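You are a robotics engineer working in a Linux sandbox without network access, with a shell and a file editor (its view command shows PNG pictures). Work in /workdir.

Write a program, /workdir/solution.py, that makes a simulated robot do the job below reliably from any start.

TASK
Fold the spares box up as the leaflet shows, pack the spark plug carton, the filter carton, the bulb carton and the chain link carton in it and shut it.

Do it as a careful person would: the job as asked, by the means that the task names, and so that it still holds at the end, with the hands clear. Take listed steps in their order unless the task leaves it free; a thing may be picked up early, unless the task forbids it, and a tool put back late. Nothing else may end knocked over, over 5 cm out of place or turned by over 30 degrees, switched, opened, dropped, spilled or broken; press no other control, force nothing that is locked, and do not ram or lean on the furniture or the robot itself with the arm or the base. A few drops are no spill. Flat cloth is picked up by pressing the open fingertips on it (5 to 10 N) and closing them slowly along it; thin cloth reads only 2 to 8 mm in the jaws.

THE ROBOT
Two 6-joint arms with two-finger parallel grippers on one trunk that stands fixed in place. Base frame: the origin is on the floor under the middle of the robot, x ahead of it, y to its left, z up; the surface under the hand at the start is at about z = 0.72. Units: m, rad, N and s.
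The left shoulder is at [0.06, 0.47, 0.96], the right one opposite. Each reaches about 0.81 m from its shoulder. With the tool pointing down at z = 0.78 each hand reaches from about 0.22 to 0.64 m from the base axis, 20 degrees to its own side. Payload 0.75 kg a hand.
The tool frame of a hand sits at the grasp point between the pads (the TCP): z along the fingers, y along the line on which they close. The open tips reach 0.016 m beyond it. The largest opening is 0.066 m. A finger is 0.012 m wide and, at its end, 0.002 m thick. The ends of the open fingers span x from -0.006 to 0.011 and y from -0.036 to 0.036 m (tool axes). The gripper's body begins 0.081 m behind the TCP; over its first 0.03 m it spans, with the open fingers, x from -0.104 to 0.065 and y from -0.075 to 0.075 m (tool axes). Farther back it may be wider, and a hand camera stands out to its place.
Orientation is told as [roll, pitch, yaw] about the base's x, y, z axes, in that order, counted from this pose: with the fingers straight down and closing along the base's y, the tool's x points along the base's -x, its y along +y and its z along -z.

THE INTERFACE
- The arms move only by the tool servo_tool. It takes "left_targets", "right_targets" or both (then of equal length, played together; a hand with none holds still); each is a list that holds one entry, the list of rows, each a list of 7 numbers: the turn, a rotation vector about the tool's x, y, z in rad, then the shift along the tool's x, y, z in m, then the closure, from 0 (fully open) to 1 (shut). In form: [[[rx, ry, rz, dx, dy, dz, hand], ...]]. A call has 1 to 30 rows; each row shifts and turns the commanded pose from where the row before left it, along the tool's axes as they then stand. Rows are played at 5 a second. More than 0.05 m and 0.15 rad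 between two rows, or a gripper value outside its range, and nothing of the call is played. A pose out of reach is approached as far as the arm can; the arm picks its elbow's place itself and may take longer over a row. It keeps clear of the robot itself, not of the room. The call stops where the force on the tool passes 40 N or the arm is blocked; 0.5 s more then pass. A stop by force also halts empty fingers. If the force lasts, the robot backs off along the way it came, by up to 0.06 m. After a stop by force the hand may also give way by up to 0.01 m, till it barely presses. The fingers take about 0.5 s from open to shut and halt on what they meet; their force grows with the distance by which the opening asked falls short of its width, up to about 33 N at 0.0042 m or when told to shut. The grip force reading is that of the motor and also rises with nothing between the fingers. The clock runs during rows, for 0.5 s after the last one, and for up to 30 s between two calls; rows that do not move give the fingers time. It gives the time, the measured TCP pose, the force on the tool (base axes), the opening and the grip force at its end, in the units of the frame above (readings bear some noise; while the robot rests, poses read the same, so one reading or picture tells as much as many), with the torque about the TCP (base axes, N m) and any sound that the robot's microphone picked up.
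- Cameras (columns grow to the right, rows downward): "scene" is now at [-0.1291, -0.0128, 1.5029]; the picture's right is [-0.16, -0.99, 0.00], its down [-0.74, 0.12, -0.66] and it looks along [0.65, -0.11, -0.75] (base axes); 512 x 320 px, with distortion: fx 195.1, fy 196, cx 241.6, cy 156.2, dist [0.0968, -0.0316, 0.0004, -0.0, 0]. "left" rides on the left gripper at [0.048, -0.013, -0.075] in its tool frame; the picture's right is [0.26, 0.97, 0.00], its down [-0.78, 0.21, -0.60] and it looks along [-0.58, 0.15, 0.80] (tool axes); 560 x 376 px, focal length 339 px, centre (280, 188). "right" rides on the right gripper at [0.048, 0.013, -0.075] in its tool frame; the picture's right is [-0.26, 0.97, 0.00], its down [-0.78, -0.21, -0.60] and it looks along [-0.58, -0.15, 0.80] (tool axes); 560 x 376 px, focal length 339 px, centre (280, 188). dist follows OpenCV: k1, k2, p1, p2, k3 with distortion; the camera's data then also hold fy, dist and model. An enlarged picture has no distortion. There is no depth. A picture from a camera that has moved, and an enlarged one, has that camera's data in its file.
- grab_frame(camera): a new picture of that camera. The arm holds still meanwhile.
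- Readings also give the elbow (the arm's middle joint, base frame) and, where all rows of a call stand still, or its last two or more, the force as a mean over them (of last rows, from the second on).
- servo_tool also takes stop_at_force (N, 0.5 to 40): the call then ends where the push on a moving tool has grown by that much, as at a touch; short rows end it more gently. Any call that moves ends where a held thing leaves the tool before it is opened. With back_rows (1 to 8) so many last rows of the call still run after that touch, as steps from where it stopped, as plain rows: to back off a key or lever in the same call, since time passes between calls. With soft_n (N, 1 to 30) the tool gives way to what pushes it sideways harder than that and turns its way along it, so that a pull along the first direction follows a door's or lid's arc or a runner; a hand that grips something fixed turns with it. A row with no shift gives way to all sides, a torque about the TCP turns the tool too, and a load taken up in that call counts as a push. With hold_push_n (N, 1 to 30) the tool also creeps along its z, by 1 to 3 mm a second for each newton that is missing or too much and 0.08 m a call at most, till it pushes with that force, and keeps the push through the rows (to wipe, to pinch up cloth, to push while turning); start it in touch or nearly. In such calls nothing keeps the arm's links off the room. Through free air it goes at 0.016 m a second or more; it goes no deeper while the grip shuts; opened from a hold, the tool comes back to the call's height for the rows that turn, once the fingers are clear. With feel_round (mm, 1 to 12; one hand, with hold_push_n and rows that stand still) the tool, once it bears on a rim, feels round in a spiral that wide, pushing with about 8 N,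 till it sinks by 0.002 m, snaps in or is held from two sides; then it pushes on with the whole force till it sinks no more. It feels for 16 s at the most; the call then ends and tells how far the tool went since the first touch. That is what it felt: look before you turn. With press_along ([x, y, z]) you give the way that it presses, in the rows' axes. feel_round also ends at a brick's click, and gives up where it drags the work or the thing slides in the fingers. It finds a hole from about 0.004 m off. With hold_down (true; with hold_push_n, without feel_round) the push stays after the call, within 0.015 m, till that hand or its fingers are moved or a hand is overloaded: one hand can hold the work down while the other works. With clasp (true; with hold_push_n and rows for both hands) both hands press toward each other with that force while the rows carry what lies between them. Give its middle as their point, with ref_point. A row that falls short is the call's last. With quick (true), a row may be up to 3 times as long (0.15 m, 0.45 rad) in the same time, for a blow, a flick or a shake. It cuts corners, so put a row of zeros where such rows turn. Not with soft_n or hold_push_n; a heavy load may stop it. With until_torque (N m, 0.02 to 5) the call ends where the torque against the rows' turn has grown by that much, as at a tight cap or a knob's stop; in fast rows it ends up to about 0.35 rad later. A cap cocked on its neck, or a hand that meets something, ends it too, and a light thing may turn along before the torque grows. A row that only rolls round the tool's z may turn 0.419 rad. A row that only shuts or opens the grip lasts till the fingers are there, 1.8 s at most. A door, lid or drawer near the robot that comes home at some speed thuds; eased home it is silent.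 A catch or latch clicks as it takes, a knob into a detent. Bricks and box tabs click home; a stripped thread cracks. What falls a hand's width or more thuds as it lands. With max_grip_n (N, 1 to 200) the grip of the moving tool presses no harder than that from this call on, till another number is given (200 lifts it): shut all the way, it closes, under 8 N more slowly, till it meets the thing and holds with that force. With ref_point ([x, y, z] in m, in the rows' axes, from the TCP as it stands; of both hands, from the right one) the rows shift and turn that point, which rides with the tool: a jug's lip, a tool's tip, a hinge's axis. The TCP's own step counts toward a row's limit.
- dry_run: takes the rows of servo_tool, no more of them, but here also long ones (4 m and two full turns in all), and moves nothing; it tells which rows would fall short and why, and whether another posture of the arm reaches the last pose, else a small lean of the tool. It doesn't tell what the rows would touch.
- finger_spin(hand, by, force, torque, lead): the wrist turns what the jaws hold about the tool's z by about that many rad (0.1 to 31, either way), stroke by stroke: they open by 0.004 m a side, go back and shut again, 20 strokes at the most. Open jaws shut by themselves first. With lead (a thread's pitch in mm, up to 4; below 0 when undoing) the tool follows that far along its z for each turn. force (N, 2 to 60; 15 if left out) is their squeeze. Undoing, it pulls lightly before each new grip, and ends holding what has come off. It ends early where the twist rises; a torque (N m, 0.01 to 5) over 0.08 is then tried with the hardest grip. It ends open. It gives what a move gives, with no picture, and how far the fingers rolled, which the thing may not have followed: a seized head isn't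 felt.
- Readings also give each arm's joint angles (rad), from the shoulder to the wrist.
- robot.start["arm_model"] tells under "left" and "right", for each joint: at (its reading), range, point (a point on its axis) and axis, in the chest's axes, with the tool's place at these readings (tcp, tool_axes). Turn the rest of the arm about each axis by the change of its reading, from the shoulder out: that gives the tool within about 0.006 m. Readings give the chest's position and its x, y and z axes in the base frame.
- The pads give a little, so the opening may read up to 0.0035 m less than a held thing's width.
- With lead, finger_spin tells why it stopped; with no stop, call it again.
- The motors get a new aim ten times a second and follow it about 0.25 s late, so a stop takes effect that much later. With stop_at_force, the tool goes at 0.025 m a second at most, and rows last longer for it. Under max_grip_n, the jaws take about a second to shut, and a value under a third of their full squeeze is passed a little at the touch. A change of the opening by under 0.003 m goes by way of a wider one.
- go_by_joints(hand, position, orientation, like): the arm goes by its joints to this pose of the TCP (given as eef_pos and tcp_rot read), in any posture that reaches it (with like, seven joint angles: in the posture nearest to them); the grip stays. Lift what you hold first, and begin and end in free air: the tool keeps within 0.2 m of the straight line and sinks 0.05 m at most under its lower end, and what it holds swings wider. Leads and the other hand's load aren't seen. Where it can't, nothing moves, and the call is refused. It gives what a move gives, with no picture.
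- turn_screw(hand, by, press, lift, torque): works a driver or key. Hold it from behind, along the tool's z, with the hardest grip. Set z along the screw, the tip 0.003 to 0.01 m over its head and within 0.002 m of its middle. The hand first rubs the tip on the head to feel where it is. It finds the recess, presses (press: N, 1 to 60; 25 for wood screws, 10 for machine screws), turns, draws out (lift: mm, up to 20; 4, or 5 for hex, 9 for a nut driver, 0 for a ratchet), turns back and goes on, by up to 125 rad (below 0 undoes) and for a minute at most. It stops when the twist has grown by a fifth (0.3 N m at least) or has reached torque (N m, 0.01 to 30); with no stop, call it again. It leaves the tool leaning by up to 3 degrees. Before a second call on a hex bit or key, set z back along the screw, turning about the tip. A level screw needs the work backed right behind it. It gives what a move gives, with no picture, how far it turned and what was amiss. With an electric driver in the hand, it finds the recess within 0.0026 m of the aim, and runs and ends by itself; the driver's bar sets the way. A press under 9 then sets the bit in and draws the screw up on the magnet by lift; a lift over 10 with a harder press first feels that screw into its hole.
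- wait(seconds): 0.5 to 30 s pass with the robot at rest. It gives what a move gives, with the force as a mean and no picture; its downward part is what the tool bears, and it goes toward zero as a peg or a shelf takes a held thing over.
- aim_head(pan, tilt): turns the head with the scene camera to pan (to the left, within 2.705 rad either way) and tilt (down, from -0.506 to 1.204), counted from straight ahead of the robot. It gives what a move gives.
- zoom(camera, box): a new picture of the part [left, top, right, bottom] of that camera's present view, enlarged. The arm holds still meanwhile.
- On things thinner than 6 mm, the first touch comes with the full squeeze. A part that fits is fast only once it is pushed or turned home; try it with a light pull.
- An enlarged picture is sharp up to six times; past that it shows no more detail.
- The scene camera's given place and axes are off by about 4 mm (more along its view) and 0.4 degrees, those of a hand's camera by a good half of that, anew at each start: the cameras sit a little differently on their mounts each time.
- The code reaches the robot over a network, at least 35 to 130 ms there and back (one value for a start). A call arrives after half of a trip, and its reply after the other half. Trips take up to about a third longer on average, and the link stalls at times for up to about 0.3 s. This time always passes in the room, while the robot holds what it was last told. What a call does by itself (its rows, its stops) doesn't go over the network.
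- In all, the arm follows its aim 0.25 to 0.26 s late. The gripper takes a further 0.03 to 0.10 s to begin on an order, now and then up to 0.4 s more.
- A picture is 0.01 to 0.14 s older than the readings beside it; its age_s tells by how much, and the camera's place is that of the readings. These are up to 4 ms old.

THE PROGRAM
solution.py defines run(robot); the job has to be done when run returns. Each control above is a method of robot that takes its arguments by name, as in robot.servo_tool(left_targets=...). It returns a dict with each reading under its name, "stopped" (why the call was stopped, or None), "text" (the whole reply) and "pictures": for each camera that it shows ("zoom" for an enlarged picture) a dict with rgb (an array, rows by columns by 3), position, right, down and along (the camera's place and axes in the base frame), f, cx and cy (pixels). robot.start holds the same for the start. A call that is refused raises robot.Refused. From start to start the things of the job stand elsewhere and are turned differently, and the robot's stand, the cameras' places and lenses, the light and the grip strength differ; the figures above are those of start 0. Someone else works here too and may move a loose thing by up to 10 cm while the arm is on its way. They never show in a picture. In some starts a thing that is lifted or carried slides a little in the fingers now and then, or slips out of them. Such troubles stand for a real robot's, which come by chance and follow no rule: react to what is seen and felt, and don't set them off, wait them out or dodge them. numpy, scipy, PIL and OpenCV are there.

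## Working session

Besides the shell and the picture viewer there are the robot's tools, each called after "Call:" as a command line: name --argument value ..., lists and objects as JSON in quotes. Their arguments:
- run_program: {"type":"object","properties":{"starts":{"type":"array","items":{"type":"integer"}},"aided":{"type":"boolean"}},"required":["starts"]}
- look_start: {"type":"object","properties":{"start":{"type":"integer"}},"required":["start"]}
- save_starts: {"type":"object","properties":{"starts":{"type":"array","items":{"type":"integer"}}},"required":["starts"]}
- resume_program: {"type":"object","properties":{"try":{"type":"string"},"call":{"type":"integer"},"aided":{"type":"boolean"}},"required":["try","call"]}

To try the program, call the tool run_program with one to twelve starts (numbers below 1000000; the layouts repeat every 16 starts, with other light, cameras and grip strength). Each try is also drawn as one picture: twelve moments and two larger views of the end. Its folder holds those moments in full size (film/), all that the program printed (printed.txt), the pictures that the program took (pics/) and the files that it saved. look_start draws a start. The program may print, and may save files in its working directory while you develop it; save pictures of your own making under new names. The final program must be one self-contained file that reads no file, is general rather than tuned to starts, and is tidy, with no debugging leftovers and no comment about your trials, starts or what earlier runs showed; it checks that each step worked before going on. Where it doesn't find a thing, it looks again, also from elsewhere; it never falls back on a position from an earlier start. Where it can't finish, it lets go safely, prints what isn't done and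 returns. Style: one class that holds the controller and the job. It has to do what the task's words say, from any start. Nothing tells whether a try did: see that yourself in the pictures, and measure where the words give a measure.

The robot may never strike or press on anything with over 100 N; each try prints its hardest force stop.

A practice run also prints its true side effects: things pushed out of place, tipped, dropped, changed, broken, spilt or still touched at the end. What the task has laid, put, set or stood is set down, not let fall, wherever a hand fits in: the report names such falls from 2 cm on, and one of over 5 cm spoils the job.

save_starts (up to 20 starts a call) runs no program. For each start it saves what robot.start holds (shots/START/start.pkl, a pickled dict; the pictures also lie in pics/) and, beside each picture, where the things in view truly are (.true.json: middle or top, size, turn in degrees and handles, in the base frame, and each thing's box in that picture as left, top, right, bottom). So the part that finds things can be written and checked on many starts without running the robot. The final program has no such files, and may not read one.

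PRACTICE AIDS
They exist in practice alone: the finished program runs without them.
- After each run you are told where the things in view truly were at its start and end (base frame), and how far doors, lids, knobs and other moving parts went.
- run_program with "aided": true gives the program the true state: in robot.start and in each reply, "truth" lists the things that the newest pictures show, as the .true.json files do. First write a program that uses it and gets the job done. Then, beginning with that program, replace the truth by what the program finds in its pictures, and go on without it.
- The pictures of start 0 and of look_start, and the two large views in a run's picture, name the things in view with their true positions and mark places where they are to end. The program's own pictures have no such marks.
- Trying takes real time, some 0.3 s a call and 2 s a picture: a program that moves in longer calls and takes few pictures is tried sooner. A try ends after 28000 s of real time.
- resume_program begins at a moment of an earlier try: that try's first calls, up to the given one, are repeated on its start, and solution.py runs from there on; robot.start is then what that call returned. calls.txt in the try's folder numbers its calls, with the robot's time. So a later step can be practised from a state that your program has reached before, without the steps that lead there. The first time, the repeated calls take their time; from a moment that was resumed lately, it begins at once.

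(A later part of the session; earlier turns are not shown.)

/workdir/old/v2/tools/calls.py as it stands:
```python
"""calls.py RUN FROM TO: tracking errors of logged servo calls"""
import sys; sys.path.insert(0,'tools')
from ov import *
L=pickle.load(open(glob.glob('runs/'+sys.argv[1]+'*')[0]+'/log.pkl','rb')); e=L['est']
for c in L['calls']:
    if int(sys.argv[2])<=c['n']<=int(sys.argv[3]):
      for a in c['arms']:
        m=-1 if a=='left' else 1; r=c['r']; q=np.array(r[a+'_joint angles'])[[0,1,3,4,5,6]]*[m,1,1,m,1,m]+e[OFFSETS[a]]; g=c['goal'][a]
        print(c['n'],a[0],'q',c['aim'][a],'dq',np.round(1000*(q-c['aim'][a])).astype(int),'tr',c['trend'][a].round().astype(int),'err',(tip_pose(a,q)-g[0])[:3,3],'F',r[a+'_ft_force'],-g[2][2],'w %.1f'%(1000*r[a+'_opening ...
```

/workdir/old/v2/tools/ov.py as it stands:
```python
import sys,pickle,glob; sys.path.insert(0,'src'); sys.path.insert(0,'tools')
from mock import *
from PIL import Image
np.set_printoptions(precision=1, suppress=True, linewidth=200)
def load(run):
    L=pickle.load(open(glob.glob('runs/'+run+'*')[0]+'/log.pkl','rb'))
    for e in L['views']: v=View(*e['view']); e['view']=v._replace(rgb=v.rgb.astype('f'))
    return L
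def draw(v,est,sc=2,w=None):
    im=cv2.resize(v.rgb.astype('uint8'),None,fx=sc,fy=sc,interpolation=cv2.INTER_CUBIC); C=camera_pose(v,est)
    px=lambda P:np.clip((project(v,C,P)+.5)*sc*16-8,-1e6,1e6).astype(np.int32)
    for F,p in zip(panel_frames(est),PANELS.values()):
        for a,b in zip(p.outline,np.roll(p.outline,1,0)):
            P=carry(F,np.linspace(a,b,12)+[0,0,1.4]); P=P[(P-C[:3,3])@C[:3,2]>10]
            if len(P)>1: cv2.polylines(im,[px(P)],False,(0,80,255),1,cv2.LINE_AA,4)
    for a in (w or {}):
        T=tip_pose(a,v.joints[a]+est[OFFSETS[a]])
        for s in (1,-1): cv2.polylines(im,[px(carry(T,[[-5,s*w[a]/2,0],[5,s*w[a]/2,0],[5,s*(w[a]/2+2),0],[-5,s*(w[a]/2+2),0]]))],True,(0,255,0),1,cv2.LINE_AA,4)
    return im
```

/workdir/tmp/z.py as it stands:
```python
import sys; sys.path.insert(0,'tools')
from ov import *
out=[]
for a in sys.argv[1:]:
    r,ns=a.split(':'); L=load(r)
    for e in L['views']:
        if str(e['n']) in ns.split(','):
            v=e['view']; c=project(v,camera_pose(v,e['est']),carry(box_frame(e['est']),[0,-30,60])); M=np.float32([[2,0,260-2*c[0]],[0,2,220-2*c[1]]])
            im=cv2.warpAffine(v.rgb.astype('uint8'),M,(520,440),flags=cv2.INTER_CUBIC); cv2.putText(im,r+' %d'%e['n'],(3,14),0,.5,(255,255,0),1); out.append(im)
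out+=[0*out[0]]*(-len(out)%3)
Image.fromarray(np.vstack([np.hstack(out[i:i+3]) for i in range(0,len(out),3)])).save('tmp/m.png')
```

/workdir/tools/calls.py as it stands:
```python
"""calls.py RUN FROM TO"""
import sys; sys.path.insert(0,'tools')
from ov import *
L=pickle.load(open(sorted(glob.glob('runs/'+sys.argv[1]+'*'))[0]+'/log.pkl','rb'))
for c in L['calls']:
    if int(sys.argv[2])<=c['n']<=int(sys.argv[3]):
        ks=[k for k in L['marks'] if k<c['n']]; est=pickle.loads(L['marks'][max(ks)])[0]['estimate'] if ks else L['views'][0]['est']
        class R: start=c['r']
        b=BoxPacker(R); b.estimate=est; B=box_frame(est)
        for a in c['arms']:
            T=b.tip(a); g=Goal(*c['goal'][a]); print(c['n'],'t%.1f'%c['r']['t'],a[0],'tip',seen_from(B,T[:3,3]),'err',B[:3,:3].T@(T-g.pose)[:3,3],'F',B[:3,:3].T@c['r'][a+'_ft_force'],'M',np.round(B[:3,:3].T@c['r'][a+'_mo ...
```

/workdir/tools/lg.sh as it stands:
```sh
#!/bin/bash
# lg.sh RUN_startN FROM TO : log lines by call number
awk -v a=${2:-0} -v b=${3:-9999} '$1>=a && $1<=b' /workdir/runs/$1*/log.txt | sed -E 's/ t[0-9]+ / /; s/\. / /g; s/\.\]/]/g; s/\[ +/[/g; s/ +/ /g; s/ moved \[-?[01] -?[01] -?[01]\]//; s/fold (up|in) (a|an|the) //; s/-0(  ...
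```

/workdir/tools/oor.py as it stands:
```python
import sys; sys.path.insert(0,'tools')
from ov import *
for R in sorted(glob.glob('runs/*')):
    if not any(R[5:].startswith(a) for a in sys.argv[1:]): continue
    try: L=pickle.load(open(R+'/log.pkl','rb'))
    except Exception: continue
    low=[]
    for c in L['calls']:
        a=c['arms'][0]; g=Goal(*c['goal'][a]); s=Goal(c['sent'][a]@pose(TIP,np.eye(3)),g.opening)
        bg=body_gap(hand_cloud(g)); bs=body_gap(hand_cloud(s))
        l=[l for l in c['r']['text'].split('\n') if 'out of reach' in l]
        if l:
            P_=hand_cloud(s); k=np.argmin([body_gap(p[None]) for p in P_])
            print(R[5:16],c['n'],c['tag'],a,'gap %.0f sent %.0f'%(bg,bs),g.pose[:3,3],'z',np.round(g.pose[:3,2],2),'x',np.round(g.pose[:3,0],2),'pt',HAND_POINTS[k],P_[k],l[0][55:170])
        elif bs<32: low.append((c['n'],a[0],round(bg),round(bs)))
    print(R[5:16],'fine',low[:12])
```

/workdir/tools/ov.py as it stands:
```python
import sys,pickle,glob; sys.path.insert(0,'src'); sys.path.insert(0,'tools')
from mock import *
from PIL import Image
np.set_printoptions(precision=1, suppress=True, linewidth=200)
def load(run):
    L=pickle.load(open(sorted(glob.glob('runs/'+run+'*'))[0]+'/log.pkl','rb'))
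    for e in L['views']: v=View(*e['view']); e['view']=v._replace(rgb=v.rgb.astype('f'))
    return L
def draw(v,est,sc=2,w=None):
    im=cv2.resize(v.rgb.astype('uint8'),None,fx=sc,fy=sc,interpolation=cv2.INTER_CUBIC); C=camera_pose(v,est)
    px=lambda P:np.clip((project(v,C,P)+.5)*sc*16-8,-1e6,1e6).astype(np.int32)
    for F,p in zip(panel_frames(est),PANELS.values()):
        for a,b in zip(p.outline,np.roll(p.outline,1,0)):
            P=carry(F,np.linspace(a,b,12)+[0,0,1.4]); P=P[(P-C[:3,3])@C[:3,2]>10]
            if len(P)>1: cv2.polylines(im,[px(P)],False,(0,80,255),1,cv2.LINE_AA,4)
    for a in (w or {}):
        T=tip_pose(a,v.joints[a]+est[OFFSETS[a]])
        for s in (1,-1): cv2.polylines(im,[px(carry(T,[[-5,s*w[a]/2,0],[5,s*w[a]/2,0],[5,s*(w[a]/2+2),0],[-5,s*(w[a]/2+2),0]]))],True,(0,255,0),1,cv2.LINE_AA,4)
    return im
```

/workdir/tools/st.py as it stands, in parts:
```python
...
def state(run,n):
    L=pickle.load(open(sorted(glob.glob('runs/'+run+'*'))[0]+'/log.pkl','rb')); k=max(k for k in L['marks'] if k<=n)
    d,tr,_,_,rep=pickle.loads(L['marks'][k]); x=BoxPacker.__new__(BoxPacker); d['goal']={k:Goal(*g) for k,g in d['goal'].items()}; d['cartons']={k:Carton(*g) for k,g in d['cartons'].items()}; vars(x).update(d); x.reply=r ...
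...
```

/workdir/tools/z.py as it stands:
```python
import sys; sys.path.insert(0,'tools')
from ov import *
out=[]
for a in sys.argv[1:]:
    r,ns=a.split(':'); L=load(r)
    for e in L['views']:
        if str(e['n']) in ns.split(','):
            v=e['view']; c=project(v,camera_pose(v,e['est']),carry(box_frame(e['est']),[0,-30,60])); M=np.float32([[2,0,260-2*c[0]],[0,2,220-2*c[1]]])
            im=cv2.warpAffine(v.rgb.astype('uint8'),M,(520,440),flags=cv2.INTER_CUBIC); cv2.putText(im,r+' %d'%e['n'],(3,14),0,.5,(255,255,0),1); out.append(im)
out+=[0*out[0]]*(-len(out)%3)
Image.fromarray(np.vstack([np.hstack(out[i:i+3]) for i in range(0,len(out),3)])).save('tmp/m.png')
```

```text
truly, parts that move: spares box back wall turns from 90 (shut) to 0 (open) degrees: -0 at the start, -1.1 to 90.5 on the way, 87.2 at the end; spares box right side turns from 90 (shut) to 0 (open) degrees: 0 at the start, 0 to 137.6 on the way, 89.1 at the end; spares box front wall turns from 90 (shut) to 0 (open) degrees: -0 at the start, -0 to 92.9 on the way, 89.5 at the end; spares box right back ear turns from 90 (shut) to 0 (open) degrees: 0 at the start, -4.1 to 138.4 on the way, 89.4 at the end; spares box left side turns from 90 (shut) to 0 (open) degrees: -0 at the start, -0 to 134.4 on the way, 89.3 at the end; spares box wall top turns from 90 (shut) to 0 (open) degrees: -0 at the start, -0 to 81.7 on the way, 77.5 at the end; spares box right front ear turns from 90 (shut) to 0 (open) degrees: -0 at the start, -1.9 to 144.1 on the way, 89.6 at the end; spares box left back ear turns from 90 (shut) to 0 (open) degrees: 0 at the start, -2.2 to 140.9 on the way, 89.4 at the end
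38 t92 cal True [-2.4  0.5  0.2] 0.35 0.49
340 t1052 folded, clicks 2
351 t1094 SLIDE spark plug [-22.5 -39. ] [-20. -32.   0.] 0.0
The box is folded, packed and shut.

start 53: the program ran to its end; ended at 1536 s after 539 calls; force stops 1, the hardest at 41 N; side effects: none; picture: runs/062_start53/film.png
truly, at the start (base frame, m): spares box middle [0.322, -0.216, 0.721], turned 113.0 degrees; spark plug carton middle [0.456, -0.023, 0.731], turned 132.0 degrees; spares box inside top [0.32, -0.216, 0.723], turned 113.0 degrees; filter carton middle [0.522, 0.071, 0.731], turned -119.0 degrees; bulb carton middle [0.657, 0.146, 0.73], turned -105.0 degrees; chain link carton middle [0.553, -0.005, 0.729], turned -45.0 degrees; spares box left front ear middle [0.454, -0.279, 0.721], turned to -0.0 degrees (shut 90.0, open 0.0); spares box left side middle [0.365, -0.317, 0.721], turned to -0.0 degrees (shut 90.0, open 0.0); spares box front wall middle [0.41, -0.178, 0.721], turned to -0.0 degrees (shut 90.0, open 0.0); spares box wall top middle [0.435, -0.167, 0.721], turned to -0.0 degrees (shut 90.0, open 0.0); spares box left back ear middle [0.277, -0.354, 0.721], turned to 0.0 degrees (shut 90.0, open 0.0); spares box inner wall middle [0.46, -0.157, 0.721], turned to -0.0 degrees (shut 90.0, open 0.0); spares box back wall middle [0.233, -0.253, 0.721], turned to -0.0 degrees (shut 90.0, open 0.0); spares box right front ear middle [0.368, -0.076, 0.721], turned to -0.0 degrees (shut 90.0, open 0.0); spares box right side middle [0.278, -0.114, 0.721], turned to -0.0 degrees (shut 90.0, open 0.0)
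truly, at the end (base frame, m): spares box middle [0.41, -0.043, 0.721], turned -178.0 degrees; spark plug carton middle [0.347, -0.027, 0.734], turned 82.0 degrees; spares box inside top [0.41, -0.044, 0.723], turned -178.0 degrees; filter carton middle [0.458, -0.03, 0.734], turned -81.0 degrees; bulb carton middle [0.405, -0.076, 0.733], turned -177.0 degrees; chain link carton middle [0.408, -0.021, 0.732], turned -178.0 degrees
truly, parts that move: spares box left front ear turns from 90 (shut) to 0 (open) degrees: -0 at the start, -1.6 to 145.8 on the way, 89.6 at the end; spares box left side turns from 90 (shut) to 0 (open) degrees: -0 at the start, -0 to 136.4 on the way, 89 at the end; spares box front wall turns from 90 (shut) to 0 (open) degrees: -0 at the start, -0 to 93.3 on the way, 89.4 at the end; spares box wall top turns from 90 (shut) to 0 (open) degrees: -0 at the start, -0 to 89.9 on the way, 86.2 at the end; spares box left back ear turns from 90 (shut) to 0 (open) degrees: 0 at the start, -3.7 to 149.7 on the way, 88.6 at the end; spares box inner wall turns from 90 (shut) to 0 (open) degrees: -0 at the start, -0 to 102.1 on the way, 92.9 at the end; spares box back wall turns from 90 (shut) to 0 (open) degrees: -0 at the start, -1.3 to 90.5 on the way, 35.8 at the end; spares box right front ear turns from 90 (shut) to 0 (open) degrees: -0 at the start, -1.6 to 142.2 on the way, 89.6 at the end
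36 t79 cal True [-4.7  0.8 -0.2] 0.31 0.41
205 t645 FAILED fold in a wing []
260 t845 folded, clicks 2
271 t880 SLIDE spark plug [-122.3  423.6] [ 18. -37.   0.] 0.0
372 t1124 TEST SPOILED SHUT
468 t1365 FAILED shut the lid [64.1]
496 t1414 FAILED shut the lid [64.4]
Not done: shutting the box (the lid does not stay shut).

start 54: the program ran to its end; ended at 307 s after 103 calls; force stops 0; side effects: none; picture: runs/062_start54/film.png
truly, at the start (base frame, m): spares box middle [0.266, -0.197, 0.721], turned 127.0 degrees; spark plug carton middle [0.312, 0.063, 0.731], turned -61.0 degrees; spares box inside top [0.264, -0.198, 0.723], turned 127.0 degrees; filter carton middle [0.419, 0.125, 0.731], turned 42.0 degrees; bulb carton middle [0.505, 0.263, 0.73], turned -142.0 degrees; chain link carton middle [0.424, 0.223, 0.729], turned -63.0 degrees; spares box wall top middle [0.364, -0.124, 0.721], turned to -0.0 degrees (shut 90.0, open 0.0); spares box front wall middle [0.342, -0.14, 0.721], turned to -0.0 degrees (shut 90.0, open 0.0); spares box inner wall middle [0.386, -0.108, 0.721], turned to 0.0 degrees (shut 90.0, open 0.0); spares box right front ear middle [0.278, -0.05, 0.721], turned to -0.0 degrees (shut 90.0, open 0.0); spares box right side middle [0.199, -0.109, 0.721], turned to 0.0 degrees (shut 90.0, open 0.0); spares box left front ear middle [0.41, -0.228, 0.721], turned to -0.0 degrees (shut 90.0, open 0.0); spares box left side middle [0.332, -0.286, 0.721], turned to 0.0 degrees (shut 90.0, open 0.0); box leaflet middle [0.613, 0.09, 0.853], turned -138.0 degrees; spares box back wall middle [0.189, -0.255, 0.721], turned to -0.0 degrees (shut 90.0, open 0.0); spares box left back ear middle [0.255, -0.343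, 0.721], turned to 0.0 degrees (shut 90.0, open 0.0)
truly, at the end (base frame, m): spares box middle [0.411, -0.392, 0.732], turned -172.0 degrees; spark plug carton middle [0.312, 0.063, 0.731], turned -61.0 degrees; spares box inside top [0.411, -0.394, 0.733], turned -172.0 degrees; filter carton middle [0.419, 0.125, 0.731], turned 42.0 degrees; bulb carton middle [0.505, 0.263, 0.73], turned -142.0 degrees; chain link carton middle [0.424, 0.223, 0.729], turned -63.0 degrees; spares box right back ear middle [0.321, -0.499, 0.694], turned to 0.5 degrees (shut 90.0, open 0.0); spares box left back ear middle [0.515, -0.476, 0.749], turned to -1.0 degrees (shut 90.0, open 0.0); spares box back wall middle [0.428, -0.483, 0.708], turned to -0.2 degrees (shut 90.0, open 0.0); spares box right side middle [0.304, -0.409, 0.718], turned to 22.2 degrees (shut 90.0, open 0.0); spares box left side middle [0.497, -0.386, 0.774], turned to 75.4 degrees (shut 90.0, open 0.0); spares box lid middle [0.445, -0.568, 0.683], turned to -0.8 degrees (shut 90.0, open 0.0); spares box right lid wing middle [0.349, -0.584, 0.662], turned to 0.2 degrees (shut 90.0, open 0.0); spares box left lid wing middle [0.543, -0.558, 0.703], turned to -0.9 degrees (shut 90.0, open 0.0); spares box right front ear middle [0.286, -0.316, 0.744], turned to 0.4 degrees (shut 90.0, open 0.0); spares box front wall middle [0.393, -0.301, 0.757], turned to 0.8 degrees (shut 90.0, open 0.0)
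truly, parts that move: spares box wall top turns from 90 (shut) to 0 (open) degrees: -0 at the start, -0 to 0.1 on the way, 0.1 at the end; spares box front wall turns from 90 (shut) to 0 (open) degrees: -0 at the start, -0.1 to 0.9 on the way, 0.8 at the end; spares box inner wall turns from 90 (shut) to 0 (open) degrees: 0 at the start, 0 to 0 on the way, 0 at the end; spares box right front ear turns from 90 (shut) to 0 (open) degrees: -0 at the start, -0 to 1 on the way, 0.4 at the end; spares box right side turns from 90 (shut) to 0 (open) degrees: 0 at the start, 0 to 53.3 on the way, 22.2 at the end; spares box left front ear turns from 90 (shut) to 0 (open) degrees: -0 at the start, -1.3 to 0.2 on the way, -1 at the end; spares box left side turns from 90 (shut) to 0 (open) degrees: 0 at the start, 0 to 136.9 on the way, 75.4 at the end; spares box back wall turns from 90 (shut) to 0 (open) degrees: -0 at the start, -0.4 to 0.1 on the way, -0.2 at the end
37 t83 cal True [-0.8 -1.2 -0.4] 0.37 0.41
87 t220 FAILED move [1.8]
91 t224 move [1.8] [ 410. -393.  188.] moved [-100.  -98.   71.] s-75 | q128 [198. 175. 128.] s+10 s-17
95 t236 move [] [ 410. -393.  188.] moved [-198. -175. -128.] tuc36 w+37 | q291 [252. 229. 127.] s+-6 s-21 w-115
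98 t260 move [] [ 410. -393.  188.] moved [-252. -229. -127.] tuc24 be+11 w+76 | q223 [334. 306. 125.] s-8
101 t283 move [] [ 410. -393.  188.] moved [-334. -306. -125.] tuc91 w+-2 | q169 [436. 343. 128.] inn20 lid9 s--71
Not done: folding the box, packing the cartons, shutting the box (the box is not to be seen well).

start 55: the program ran to its end; ended at 1647 s after 545 calls; force stops 0; side effects: none; picture: runs/062_start55/film.png
truly, at the start (base frame, m): spares box middle [0.363, -0.183, 0.721], turned 166.0 degrees; spark plug carton middle [0.53, 0.109, 0.731], turned -149.0 degrees; spares box inside top [0.363, -0.184, 0.723], turned 166.0 degrees; filter carton middle [0.582, 0.08, 0.731], turned 47.0 degrees; bulb carton middle [0.396, 0.074, 0.73], turned 158.0 degrees; chain link carton middle [0.566, 0.208, 0.729], turned 38.0 degrees; spares box inner wall middle [0.398, -0.037, 0.721], turned to 0.0 degrees (shut 90.0, open 0.0); spares box right side middle [0.255, -0.157, 0.721], turned to 0.0 degrees (shut 90.0, open 0.0); spares box right front ear middle [0.278, -0.062, 0.721], turned to -0.0 degrees (shut 90.0, open 0.0); spares box wall top middle [0.392, -0.063, 0.721], turned to -0.0 degrees (shut 90.0, open 0.0); spares box back wall middle [0.341, -0.276, 0.721], turned to -0.0 degrees (shut 90.0, open 0.0); spares box right back ear middle [0.233, -0.249, 0.721], turned to 0.0 degrees (shut 90.0, open 0.0); spares box front wall middle [0.385, -0.09, 0.721], turned to -0.0 degrees (shut 90.0, open 0.0); spares box left side middle [0.471, -0.209, 0.721], turned to 0.0 degrees (shut 90.0, open 0.0); spares box left back ear middle [0.448, -0.301, 0.721], turned to 0.0 degrees (shut 90.0, open 0.0); spares box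 lid middle [0.319, -0.364, 0.721], turned to -0.0 degrees (shut 90.0, open 0.0)
truly, at the end (base frame, m): spares box middle [0.366, -0.065, 0.721], turned -174.0 degrees; spark plug carton middle [0.317, -0.074, 0.734], turned 95.0 degrees; spares box inside top [0.367, -0.067, 0.723], turned -174.0 degrees; filter carton middle [0.585, 0.095, 0.731], turned 59.0 degrees; bulb carton middle [0.366, -0.098, 0.733], turned 95.0 degrees; chain link carton middle [0.36, -0.048, 0.732], turned -84.0 degrees; spares box lid flap middle [0.388, -0.277, 0.847], turned to 66.5 degrees (shut 90.0, open 0.0); spares box right lid wing middle [0.302, -0.228, 0.806], turned to 94.7 degrees (shut 90.0, open 0.0); spares box lid middle [0.383, -0.228, 0.789], turned to -0.5 degrees (shut 90.0, open 0.0); spares box left lid wing middle [0.462, -0.212, 0.806], turned to 95.2 degrees (shut 90.0, open 0.0)
truly, parts that move: spares box inner wall turns from 90 (shut) to 0 (open) degrees: 0 at the start, 0 to 110 on the way, 98.5 at the end; spares box right side turns from 90 (shut) to 0 (open) degrees: 0 at the start, 0 to 137.3 on the way, 88.6 at the end; spares box right front ear turns from 90 (shut) to 0 (open) degrees: -0 at the start, -2.1 to 144 on the way, 89.9 at the end; spares box wall top turns from 90 (shut) to 0 (open) degrees: -0 at the start, -0 to 89.2 on the way, 80.6 at the end; spares box back wall turns from 90 (shut) to 0 (open) degrees: -0 at the start, -1.2 to 83.8 on the way, 36.5 at the end; spares box right back ear turns from 90 (shut) to 0 (open) degrees: 0 at the start, -4 to 133.3 on the way, 83.8 at the end; spares box front wall turns from 90 (shut) to 0 (open) degrees: -0 at the start, -0 to 93.2 on the way, 89.5 at the end; spares box left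 side turns from 90 (shut) to 0 (open) degrees: 0 at the start, 0 to 136.7 on the way, 89 at the end
36 t83 cal True [-0.3 -4.8 -0.3] 0.28 0.38
268 t868 folded, clicks 2
280 t913 SLIDE bulb [ 42.3 -15.4] [ 31. -10.   0.] 0.0
369 t1151 SLIDE filter [-68.9  57.9] [-18.  13.   0.] 1.0
399 t1240 SLIDE filter [-68.9  57.9] [-3.  1.  0.] 0.0
412 t1279 SLIDE filter [-68.9  57.9] [-3.  2.  0.] 0.0
427 t1322 SLIDE filter [-68.9  57.9] [-6.  5.  0.] 0.0
458 t1407 SLIDE filter [-68.9  57.9] [-6.  5.  0.] 0.0
472 t1447 SLIDE filter [-68.9  57.9] [-2.  1.  0.] 0.0
485 t1485 SLIDE filter [-68.9  57.9] [-8.  5.  0.] 0.0
498 t1523 SLIDE filter [-68.9  57.9] [-7.  5.  0.] 0.0
529 t1607 SLIDE filter [-68.9  57.9] [-17.  14.   0.] 1.0
543 t1645 SLIDE filter [-68.9  57.9] [-14.  10.   0.] 0.0
Not done: packing the cartons, shutting the box (not in the box: filter).

start 57: the program ran to its end; ended at 1618 s after 541 calls; force stops 0; side effects: none; picture: runs/062_start57/film.png
truly, at the start (base frame, m): spares box middle [0.398, -0.248, 0.721], turned 130.0 degrees; spark plug carton middle [0.655, 0.256, 0.731], turned 82.0 degrees; spares box inside top [0.397, -0.249, 0.723], turned 130.0 degrees; filter carton middle [0.399, 0.018, 0.731], turned 152.0 degrees; bulb carton middle [0.585, 0.215, 0.73], turned 142.0 degrees; chain link carton middle [0.505, 0.034, 0.729], turned -133.0 degrees; spares box right side middle [0.327, -0.164, 0.721], turned to 0.0 degrees (shut 90.0, open 0.0); spares box right back ear middle [0.254, -0.226, 0.721], turned to 0.0 degrees (shut 90.0, open 0.0); spares box right front ear middle [0.401, -0.101, 0.721], turned to -0.0 degrees (shut 90.0, open 0.0); spares box back wall middle [0.325, -0.31, 0.721], turned to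 -0.0 degrees (shut 90.0, open 0.0); spares box front wall middle [0.471, -0.186, 0.721], turned to -0.0 degrees (shut 90.0, open 0.0); spares box wall top middle [0.492, -0.169, 0.721], turned to -0.0 degrees (shut 90.0, open 0.0); spares box right lid wing middle [0.189, -0.295, 0.721], turned to 0.0 degrees (shut 90.0, open 0.0); spares box inner wall middle [0.513, -0.151, 0.721], turned to 0.0 degrees (shut 90.0, open 0.0); spares box lid middle [0.256, -0.369, 0.721], turned to -0.0 degrees (shut 90.0, open 0.0); box leaflet middle [0.746, 0.053, 0.853], turned -135.0 degrees
truly, at the end (base frame, m): spares box middle [0.373, -0.008, 0.721], turned -172.0 degrees; spark plug carton middle [0.321, -0.018, 0.734], turned 97.0 degrees; spares box inside top [0.373, -0.009, 0.723], turned -172.0 degrees; filter carton middle [0.417, 0.0, 0.734], turned 98.0 degrees; bulb carton middle [0.371, -0.041, 0.733], turned 96.0 degrees; chain link carton middle [0.366, 0.014, 0.732], turned -173.0 degrees; spares box wall top middle [0.364, 0.06, 0.77], turned to 81.8 degrees (shut 90.0, open 0.0); spares box front wall middle [0.364, 0.063, 0.746], turned to 89.5 degrees (shut 90.0, open 0.0); spares box inner wall middle [0.364, 0.056, 0.747], turned to 97.3 degrees (shut 90.0, open 0.0)
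truly, parts that move: spares box right side turns from 90 (shut) to 0 (open) degrees: 0 at the start, 0 to 136.9 on the way, 88.8 at the end; spares box right back ear turns from 90 (shut) to 0 (open) degrees: 0 at the start, -4 to 139.8 on the way, 86 at the end; spares box right front ear turns from 90 (shut) to 0 (open) degrees: -0 at the start, -1.3 to 146.8 on the way, 89.6 at the end; spares box back wall turns from 90 (shut) to 0 (open) degrees: -0 at the start, -1.1 to 90.5 on the way, 50.2 at the end; spares box front wall turns from 90 (shut) to 0 (open) degrees: -0 at the start, -0.1 to 93.2 on the way, 89.5 at the end; spares box wall top turns from 90 (shut) to 0 (open) degrees: -0 at the start, -0 to 88.6 on the way, 81.8 at the end; spares box right lid wing turns from 90 (shut) to 0 (open) degrees: 0 at the start, 0 to 164.1 on the way, 95.1 at the end; spares box inner wall turns from 90 (shut) to 0 (open) degrees: 0 at the start, 0 to 109.9 on the way, 97.3 at the end
35 t78 cal True [-2.   3.5  0.6] 0.34 0.39
258 t855 folded, clicks 2
269 t895 SLIDE filter [68.9 57.9] [52. 31.  0.] -355.0
373 t1163 TEST SPOILED SHUT
Not done: shutting the box (the lid does not stay shut).

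start 59: the program ran to its end; ended at 1406 s after 457 calls; force stops 0; side effects: none; picture: runs/062_start59/film.png
truly, at the start (base frame, m): spares box middle [0.389, -0.078, 0.721], turned 121.0 degrees; spark plug carton middle [0.49, 0.171, 0.731], turned -122.0 degrees; spares box inside top [0.388, -0.079, 0.723], turned 121.0 degrees; filter carton middle [0.587, 0.135, 0.731], turned 105.0 degrees; bulb carton middle [0.659, 0.181, 0.73], turned 16.0 degrees; chain link carton middle [0.605, 0.259, 0.729], turned -91.0 degrees; spares box right side middle [0.332, 0.017, 0.721], turned to -0.0 degrees (shut 90.0, open 0.0); spares box back wall middle [0.307, -0.127, 0.721], turned to -0.0 degrees (shut 90.0, open 0.0); spares box right back ear middle [0.251, -0.033, 0.721], turned to 0.0 degrees (shut 90.0, open 0.0); spares box front wall middle [0.471, -0.028, 0.721], turned to -0.0 degrees (shut 90.0, open 0.0); spares box right front ear middle [0.416, 0.067, 0.721], turned to -0.0 degrees (shut 90.0, open 0.0); spares box wall top middle [0.495, -0.014, 0.721], turned to -0.0 degrees (shut 90.0, open 0.0); spares box left side middle [0.447, -0.172, 0.721], turned to 0.0 degrees (shut 90.0, open 0.0); spares box inner wall middle [0.518, 0.0, 0.721], turned to -0.0 degrees (shut 90.0, open 0.0); spares box lid middle [0.23, -0.174, 0.721], turned to -0.0 degrees (shut 90.0, open 0.0); spares box left back ear middle [0.365, -0.222, 0.721], turned to 0.0 degrees (shut 90.0, open 0.0)
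truly, at the end (base frame, m): spares box middle [0.357, 0.018, 0.721], turned -172.0 degrees; spark plug carton middle [0.308, 0.004, 0.734], turned -84.0 degrees; spares box inside top [0.357, 0.016, 0.723], turned -172.0 degrees; filter carton middle [0.399, 0.021, 0.734], turned 96.0 degrees; bulb carton middle [0.358, -0.016, 0.733], turned -80.0 degrees; chain link carton middle [0.353, 0.033, 0.732], turned -80.0 degrees; spares box wall top middle [0.347, 0.086, 0.77], turned to 80.8 degrees (shut 90.0, open 0.0); spares box front wall middle [0.346, 0.089, 0.746], turned to 89.5 degrees (shut 90.0, open 0.0); spares box inner wall middle [0.347, 0.082, 0.747], turned to 98.3 degrees (shut 90.0, open 0.0)
truly, parts that move: spares box right side turns from 90 (shut) to 0 (open) degrees: -0 at the start, -0 to 136.7 on the way, 88.7 at the end; spares box back wall turns from 90 (shut) to 0 (open) degrees: -0 at the start, -1.2 to 90.5 on the way, 46.6 at the end; spares box right back ear turns from 90 (shut) to 0 (open) degrees: 0 at the start, -3.9 to 145.6 on the way, 86.5 at the end; spares box front wall turns from 90 (shut) to 0 (open) degrees: -0 at the start, -0.2 to 95.7 on the way, 89.5 at the end; spares box right front ear turns from 90 (shut) to 0 (open) degrees: -0 at the start, -1.2 to 147.2 on the way, 89.7 at the end; spares box wall top turns from 90 (shut) to 0 (open) degrees: -0 at the start, -0 to 85.3 on the way, 80.8 at the end; spares box left side turns from 90 (shut) to 0 (open) degrees: 0 at the start, 0 to 136.6 on the way, 89.5 at the end; spares box inner wall turns from 90 (shut) to 0 (open) degrees: -0 at the start, -0 to 110.7 on the way, 98.3 at the end
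38 t92 cal True [-1.4  2.4  0.5] 0.37 0.44
261 t869 folded, clicks 2
273 t917 SLIDE spark plug [ 15.6 -88.6] [ 19. -82.   0.] 1.0
359 t1127 TEST SPOILED SHUT
Not done: shutting the box (there is no room to shut the lid).

start 61: the program ran to its end; ended at 1166 s after 389 calls; force stops 0; side effects: none; picture: runs/062_start61/film.png
truly, at the start (base frame, m): spares box middle [0.377, -0.202, 0.721], turned 115.0 degrees; spark plug carton middle [0.456, 0.07, 0.731], turned -25.0 degrees; spares box inside top [0.376, -0.203, 0.723], turned 115.0 degrees; filter carton middle [0.499, 0.176, 0.731], turned 35.0 degrees; bulb carton middle [0.337, 0.036, 0.73], turned -119.0 degrees; chain link carton middle [0.592, 0.187, 0.729], turned 144.0 degrees; spares box right side middle [0.33, -0.102, 0.721], turned to 0.0 degrees (shut 90.0, open 0.0); spares box front wall middle [0.464, -0.162, 0.721], turned to -0.0 degrees (shut 90.0, open 0.0); spares box back wall middle [0.291, -0.243, 0.721], turned to -0.0 degrees (shut 90.0, open 0.0); spares box wall top middle [0.489, -0.15, 0.721], turned to -0.0 degrees (shut 90.0, open 0.0); spares box right front ear middle [0.419, -0.061, 0.721], turned to -0.0 degrees (shut 90.0, open 0.0); spares box left side middle [0.424, -0.303, 0.721], turned to 0.0 degrees (shut 90.0, open 0.0); spares box right back ear middle [0.244, -0.143, 0.721], turned to 0.0 degrees (shut 90.0, open 0.0); spares box inner wall middle [0.513, -0.139, 0.721], turned to -0.0 degrees (shut 90.0, open 0.0); spares box left front ear middle [0.512, -0.261, 0.721], turned to -0.0 degrees (shut 90.0, open 0.0); spares box left back ear middle [0.338, -0.343, 0.721], turned to 0.0 degrees (shut 90.0, open 0.0)
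truly, at the end (base frame, m): spares box middle [0.338, -0.094, 0.721], turned 180.0 degrees; chain link carton middle [0.336, -0.076, 0.732], turned 90.0 degrees
truly, parts that move: spares box right side turns from 90 (shut) to 0 (open) degrees: 0 at the start, 0 to 136.9 on the way, 89.2 at the end; spares box front wall turns from 90 (shut) to 0 (open) degrees: -0 at the start, -0 to 92.8 on the way, 89.4 at the end; spares box back wall turns from 90 (shut) to 0 (open) degrees: -0 at the start, -1.2 to 90.5 on the way, 87.2 at the end; spares box wall top turns from 90 (shut) to 0 (open) degrees: -0 at the start, -0 to 89.2 on the way, 84.1 at the end; spares box right front ear turns from 90 (shut) to 0 (open) degrees: -0 at the start, -1.8 to 141.3 on the way, 89.6 at the end; spares box left side turns from 90 (shut) to 0 (open) degrees: 0 at the start, 0 to 136.8 on the way, 89.2 at the end; spares box right back ear turns from 90 (shut) to 0 (open) degrees: 0 at the start, -3.9 to 142.3 on the way, 89.4 at the end; spares box inner wall turns from 90 (shut) to 0 (open) degrees: -0 at the start, -0 to 110.6 on the way, 95 at the end
35 t73 cal True [-2.4  1.3 -0. ] 0.35 0.79
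259 t834 folded, clicks 2
270 t872 SLIDE bulb [ 42.3 -15.4] [ 32. -14.   0.] -5.0
The box is folded, packed and shut.

start 62: the program ran to its end; ended at 1567 s after 530 calls; force stops 0; side effects: none; picture: runs/062_start62/film.png
truly, at the start (base frame, m): spares box middle [0.36, -0.146, 0.721], turned 157.0 degrees; spark plug carton middle [0.498, 0.108, 0.731], turned 107.0 degrees; spares box inside top [0.359, -0.148, 0.723], turned 157.0 degrees; filter carton middle [0.635, 0.28, 0.731], turned -87.0 degrees; bulb carton middle [0.584, 0.138, 0.73], turned 163.0 degrees; chain link carton middle [0.641, 0.173, 0.729], turned 169.0 degrees; spares box front wall middle [0.397, -0.058, 0.721], turned to -0.0 degrees (shut 90.0, open 0.0); spares box wall top middle [0.407, -0.032, 0.721], turned to -0.0 degrees (shut 90.0, open 0.0); spares box inner wall middle [0.418, -0.007, 0.721], turned to 0.0 degrees (shut 90.0, open 0.0); spares box left front ear middle [0.499, -0.099, 0.721], turned to -0.0 degrees (shut 90.0, open 0.0); spares box left side middle [0.462, -0.189, 0.721], turned to 0.0 degrees (shut 90.0, open 0.0); spares box right front ear middle [0.296, -0.013, 0.721], turned to -0.0 degrees (shut 90.0, open 0.0); spares box right side middle [0.258, -0.103, 0.721], turned to 0.0 degrees (shut 90.0, open 0.0); spares box back wall middle [0.323, -0.234, 0.721], turned to -0.0 degrees (shut 90.0, open 0.0); spares box left back ear middle [0.425, -0.276, 0.721], turned to 0.0 degrees (shut 90.0, open 0.0); spares box right back ear middle [0.221, -0.191, 0.721], turned to 0.0 degrees (shut 90.0, open 0.0)
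truly, at the end (base frame, m): spares box middle [0.394, -0.044, 0.721], turned -174.0 degrees; spark plug carton middle [0.343, -0.058, 0.734], turned 95.0 degrees; spares box inside top [0.394, -0.046, 0.723], turned -174.0 degrees; filter carton middle [0.434, -0.037, 0.734], turned -86.0 degrees; bulb carton middle [0.395, -0.081, 0.733], turned 97.0 degrees; chain link carton middle [0.389, -0.033, 0.732], turned 96.0 degrees; spares box lid flap middle [0.41, -0.188, 0.874], turned to 76.9 degrees (shut 90.0, open 0.0)
truly, parts that move: spares box front wall turns from 90 (shut) to 0 (open) degrees: -0 at the start, -0 to 95.2 on the way, 89.4 at the end; spares box wall top turns from 90 (shut) to 0 (open) degrees: -0 at the start, -0 to 89.6 on the way, 82.8 at the end; spares box inner wall turns from 90 (shut) to 0 (open) degrees: 0 at the start, -0.1 to 110 on the way, 96.3 at the end; spares box left front ear turns from 90 (shut) to 0 (open) degrees: -0 at the start, -1.7 to 139.7 on the way, 89.6 at the end; spares box left side turns from 90 (shut) to 0 (open) degrees: 0 at the start, 0 to 137.3 on the way, 89.1 at the end; spares box right front ear turns from 90 (shut) to 0 (open) degrees: -0 at the start, -1.8 to 145.6 on the way, 89.6 at the end; spares box right side turns from 90 (shut) to 0 (open) degrees: 0 at the start, 0 to 137.5 on the way, 88.9 at the end; spares box back wall turns from 90 (shut) to 0 (open) degrees: -0 at the start, -1.1 to 90.5 on the way, 20.2 at the end
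39 t93 cal True [ 3.6 -1.4  0.9] 0.41 2.18
273 t883 folded, clicks 2
284 t920 SLIDE spark plug [-34.5 -28.9] [-35. -24.   0.] -1.0
377 t1156 TEST SPOILED SHUT
Not done: shutting the box (the lid does not stay shut).

start 63: the program ran to its end; ended at 1610 s after 526 calls; force stops 0; side effects: none; picture: runs/062_start63/film.png
truly, at the start (base frame, m): spares box middle [0.487, -0.185, 0.721], turned 144.0 degrees; spark plug carton middle [0.494, 0.061, 0.731], turned -153.0 degrees; spares box inside top [0.486, -0.187, 0.723], turned 144.0 degrees; filter carton middle [0.563, 0.143, 0.731], turned 45.0 degrees; bulb carton middle [0.716, 0.28, 0.73], turned 124.0 degrees; chain link carton middle [0.64, 0.278, 0.729], turned 122.0 degrees; spares box right side middle [0.398, -0.12, 0.721], turned to 0.0 degrees (shut 90.0, open 0.0); spares box right back ear middle [0.342, -0.197, 0.721], turned to 0.0 degrees (shut 90.0, open 0.0); spares box right front ear middle [0.456, -0.042, 0.721], turned to -0.0 degrees (shut 90.0, open 0.0); spares box right lid wing middle [0.294, -0.279, 0.721], turned to 0.0 degrees (shut 90.0, open 0.0); spares box back wall middle [0.43, -0.263, 0.721], turned to -0.0 degrees (shut 90.0, open 0.0); spares box front wall middle [0.544, -0.108, 0.721], turned to -0.0 degrees (shut 90.0, open 0.0); spares box lid middle [0.376, -0.335, 0.721], turned to -0.0 degrees (shut 90.0, open 0.0); spares box wall top middle [0.56, -0.086, 0.721], turned to -0.0 degrees (shut 90.0, open 0.0); spares box inner wall middle [0.576, -0.065, 0.721], turned to -0.0 degrees (shut 90.0, open 0.0); spares box left side middle [0.576, -0.251, 0.721], turned to 0.0 degrees (shut 90.0, open 0.0)
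truly, at the end (base frame, m): spares box middle [0.412, 0.023, 0.721], turned -174.0 degrees; spark plug carton middle [0.364, 0.012, 0.734], turned 96.0 degrees; spares box inside top [0.412, 0.022, 0.723], turned -174.0 degrees; filter carton middle [0.458, 0.033, 0.734], turned -83.0 degrees; bulb carton middle [0.408, -0.01, 0.733], turned 94.0 degrees; chain link carton middle [0.406, 0.041, 0.732], turned 96.0 degrees; spares box wall top middle [0.405, 0.091, 0.77], turned to 77.8 degrees (shut 90.0, open 0.0); spares box front wall middle [0.405, 0.095, 0.746], turned to 89.5 degrees (shut 90.0, open 0.0); spares box inner wall middle [0.406, 0.088, 0.747], turned to 101.1 degrees (shut 90.0, open 0.0)
truly, parts that move: spares box right side turns from 90 (shut) to 0 (open) degrees: 0 at the start, 0 to 136.9 on the way, 89.4 at the end; spares box right back ear turns from 90 (shut) to 0 (open) degrees: 0 at the start, -4 to 142.3 on the way, 85.5 at the end; spares box right front ear turns from 90 (shut) to 0 (open) degrees: -0 at the start, -1.3 to 138.1 on the way, 89.6 at the end; spares box right lid wing turns from 90 (shut) to 0 (open) degrees: 0 at the start, 0 to 166 on the way, 95.3 at the end; spares box back wall turns from 90 (shut) to 0 (open) degrees: -0 at the start, -1.1 to 90.6 on the way, 40.7 at the end; spares box front wall turns from 90 (shut) to 0 (open) degrees: -0 at the start, -0 to 95.1 on the way, 89.5 at the end; spares box lid turns from 90 (shut) to 0 (open) degrees: -0 at the start, -1.7 to 92.5 on the way, 48.9 at the end; spares box wall top turns from 90 (shut) to 0 (open) degrees: -0 at the start, -0 to 81.4 on the way, 77.8 at the end
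35 t72 cal True [-0.6  1.3 -0.9] 0.26 0.69
258 t865 folded, clicks 2
270 t914 SLIDE spark plug [-22.5  39. ] [-22.  36.   0.] -1.0
354 t1124 TEST SPOILED SHUT
450 t1375 FAILED shut the lid [0.0]
Not done: shutting the box (the lid does not stay shut).
```

```bash
cd /workdir
for s in 57 63 62; do echo == $s; sed -n '/SPOILED/,$p' runs/062_start$s/log.txt | grep -E "peek|shut the lid|STOP|move" | sed -n '7,22p' | sed -E 's/ t[0-9]+ +/ /; s/peek //; s/ +/ /g; s/(rim|inn)[0-9]+ //g; s/be\+(89|90) be-(89|90)//; s/\.[0-9]?//g' | cut -c1-120; done
```

```text
== 57
391 [-2 -9] bac89 lid79 tuc108 
393 [ -2 -15] bac82 lid61 
395 [ -1 -16] bac51 lid47
400 shut the lid [65, 54, 30, 36, 54] [330 -83 182] moved [ 1 16 2] bac51 lid47 | q634 [0 1 0] 
407 [0 0] tuc65 w-95
409 [0 0] inn97
411 [ 0 -4] bac90 tuc65 
414 [ 2 -30] bac58 tuc65 w+95 be-87 w-95
416 [ 2 -30] bac58 tuc65 be-87 w-95
418 [ 2 -30] bac58 be-87
420 [ 2 -30] bac58 lid42 be-87
422 [ 2 -31] lid42 tuc65
424 [ 2 -32] lid42 tuc65 w+95 w-95
429 shut the lid [0, 54, 32, 35, 44] [327 -50 184] moved [-3 32 2] lid42 | q587 [-0 0 -0] 
436 [-0 0] tuc65 w-95
438 [-0 0] inn97
== 63
372 [-0 -5] bac89 lid80 tuc100 
374 [-0 -8] bac86 lid81 tuc92 
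376 [-0 -8] bac86 lid81 tuc92
381 shut the lid [65, 54, 32, 39, 54] [371 -41 185] moved [-1 9 1] bac86 lid81 tuc92  | q634 [1 2 0] be+-7 w+10 be--5
390 [1 1] tuc92 w+95
392 [1 1] tuc92
394 [ 0 -4] bac90 lid76 tuc97 
397 [ 2 -32] bac57 lid42 tuc62 be+87 w+95 be-87
399 [ 2 -32] bac57 lid42 tuc62 be+87 w+95 be-87
401 [ 2 -32] bac57 lid42 be+87 be-87
403 [ 2 -32] bac57 lid42 be+87 be-87
405 [ 3 -32] lid42 tuc62 be+86
407 [ 3 -32] lid42 tuc62 w+95
414 shut the lid [0, 54, 32, 36, 44] [366 -7 185] moved [-6 32 -0] bac50 lid42 tuc62 be+86 be-86 | q693 [2 2 1] tuc-6
427 move [1] [413 -51 185] moved [-3 -1 -1] bac27 lid52 | q692 [2 1 0] bac8 lid-9 tuc5 w+-6 w-7
436 [1 0] lid52 tuc62 w+95
== 62
395 [ 0 -11] bac90 lid77 tuc126 
397 [ 1 -17] bac80 lid60 tuc72 
399 [ 1 -18] bac51 lid46 tuc72
404 shut the lid [65, 54, 30, 33, 54] [338 -46 184] moved [-2 18 2] bac51 lid46 tuc72 | q654 [ 0 1 -0] tuc-12
411 [0 2] tuc72 w-95
413 [0 2] inn96
415 [-3 1] bac90 lid44 tuc72 
418 [ -0 -29] bac62 lid54 tuc98 be-88 w-95
420 [ -0 -29] bac62 tuc72 be-88 w-95
422 [ -0 -29] bac62 be-88
424 [ 0 -34] bac55
426 [ 0 -35] tuc77
428 [ 0 -35] tuc77 w-95
433 shut the lid [0, 54, 32, 36, 44] [336 -10 184] moved [-2 35 0] tuc77 | q572 [-1 0 0] be+7
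446 move [1] [378 -63 185] moved [-2 5 1] bac37 lid49 | q760 [-1 0 -0] 
455 [-1 1] lid49 tuc77
```

```bash
cd /workdir && tools/lg.sh 062_start54 40 92; python3 tools/calls.py 062_start54 80 88 | cut -c1-130; python3 tools/oor.py 062 | grep -v fine | cut -c1-260
```

```text
48 move [66.0] [509 -290 117] moved [-15 30 -10] | q608 [0 1 1] 
59 raise a side [41.4] [504 -282 118] moved [-5 7 0] s-23 | q662 [-1 0 0] 
68 side [3.3, 1.8] [504 -284 118] moved [1 -2 0] s-82 | q680 [1 0 0] 
79 raise a side [41.3] [510 -296 116] moved [5 -12 -2] s+23 | q614 [0 1 1] 
85 STOP row 23 (right hand): the arm was blocked; the com
87 FAILED move [1.8]
91 move [1.8] [410 -393 188] moved [-100 -98 71] s-75 | q128 [198 175 128] s+10 s-17
80 t204.3 r tip [-74.3   9.8 158.7] err [-1.3 -0.5  0.1] F [-0.3 -1.   1.9] M [ 0.7 -0.7  0.3] w 39.8/40 g 0 
81 t207.5 r tip [-94.    0.4 110.8] err [-0.7  0.4 -0.1] F [-0.2 -1.6  2.8] M [ 0.9 -0.2  0.5] w 39.8/40 g 0 
83 t209.9 r tip [-89.5   0.7  23.4] err [0.2 0.7 0.3] F [-0.3  0.3  1.9] M [ 1.   0.2 -0.2] w 39.8/40 g 0 
84 t211.4 r tip [-89.   -0.1  22.2] err [-2.4 -0.1  1.8] F [-2.1 -0.3  6. ] M [1.8 0.2 0.4] w 1.8/0 g 33 
85 t216.6 r tip [-63.   44.5  21.7] err [-122.9   54.9   -0.7] F [-0.3 -4.3  2.8] M [ 3.8  2.8 -6.6] w 14.5/0 g 33 stopped in row 
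86 t217.9 r tip [-62.2  42.8  23. ] err [ 0.7 -1.7 -0.7] F [-0.7 -3.4 -3.4] M [ 1.   0.  -0.4] w 34.3/34 g 0 
87 t219.8 r tip [-61.4  44.3 130.2] err [ 1.6  0.6 -1.5] F [-0.3 -1.4 -3.1] M [-0.5 -0.1  0.3] w 34.3/34 g 0 
88 t223.3 r tip [ 36.7 -68.9 289. ] err [4.1 4.3 0.3] F [ 0.9 11.6 -4.1] M [-0.8  0.6  0.3] w 65.7/66 g 0 
```

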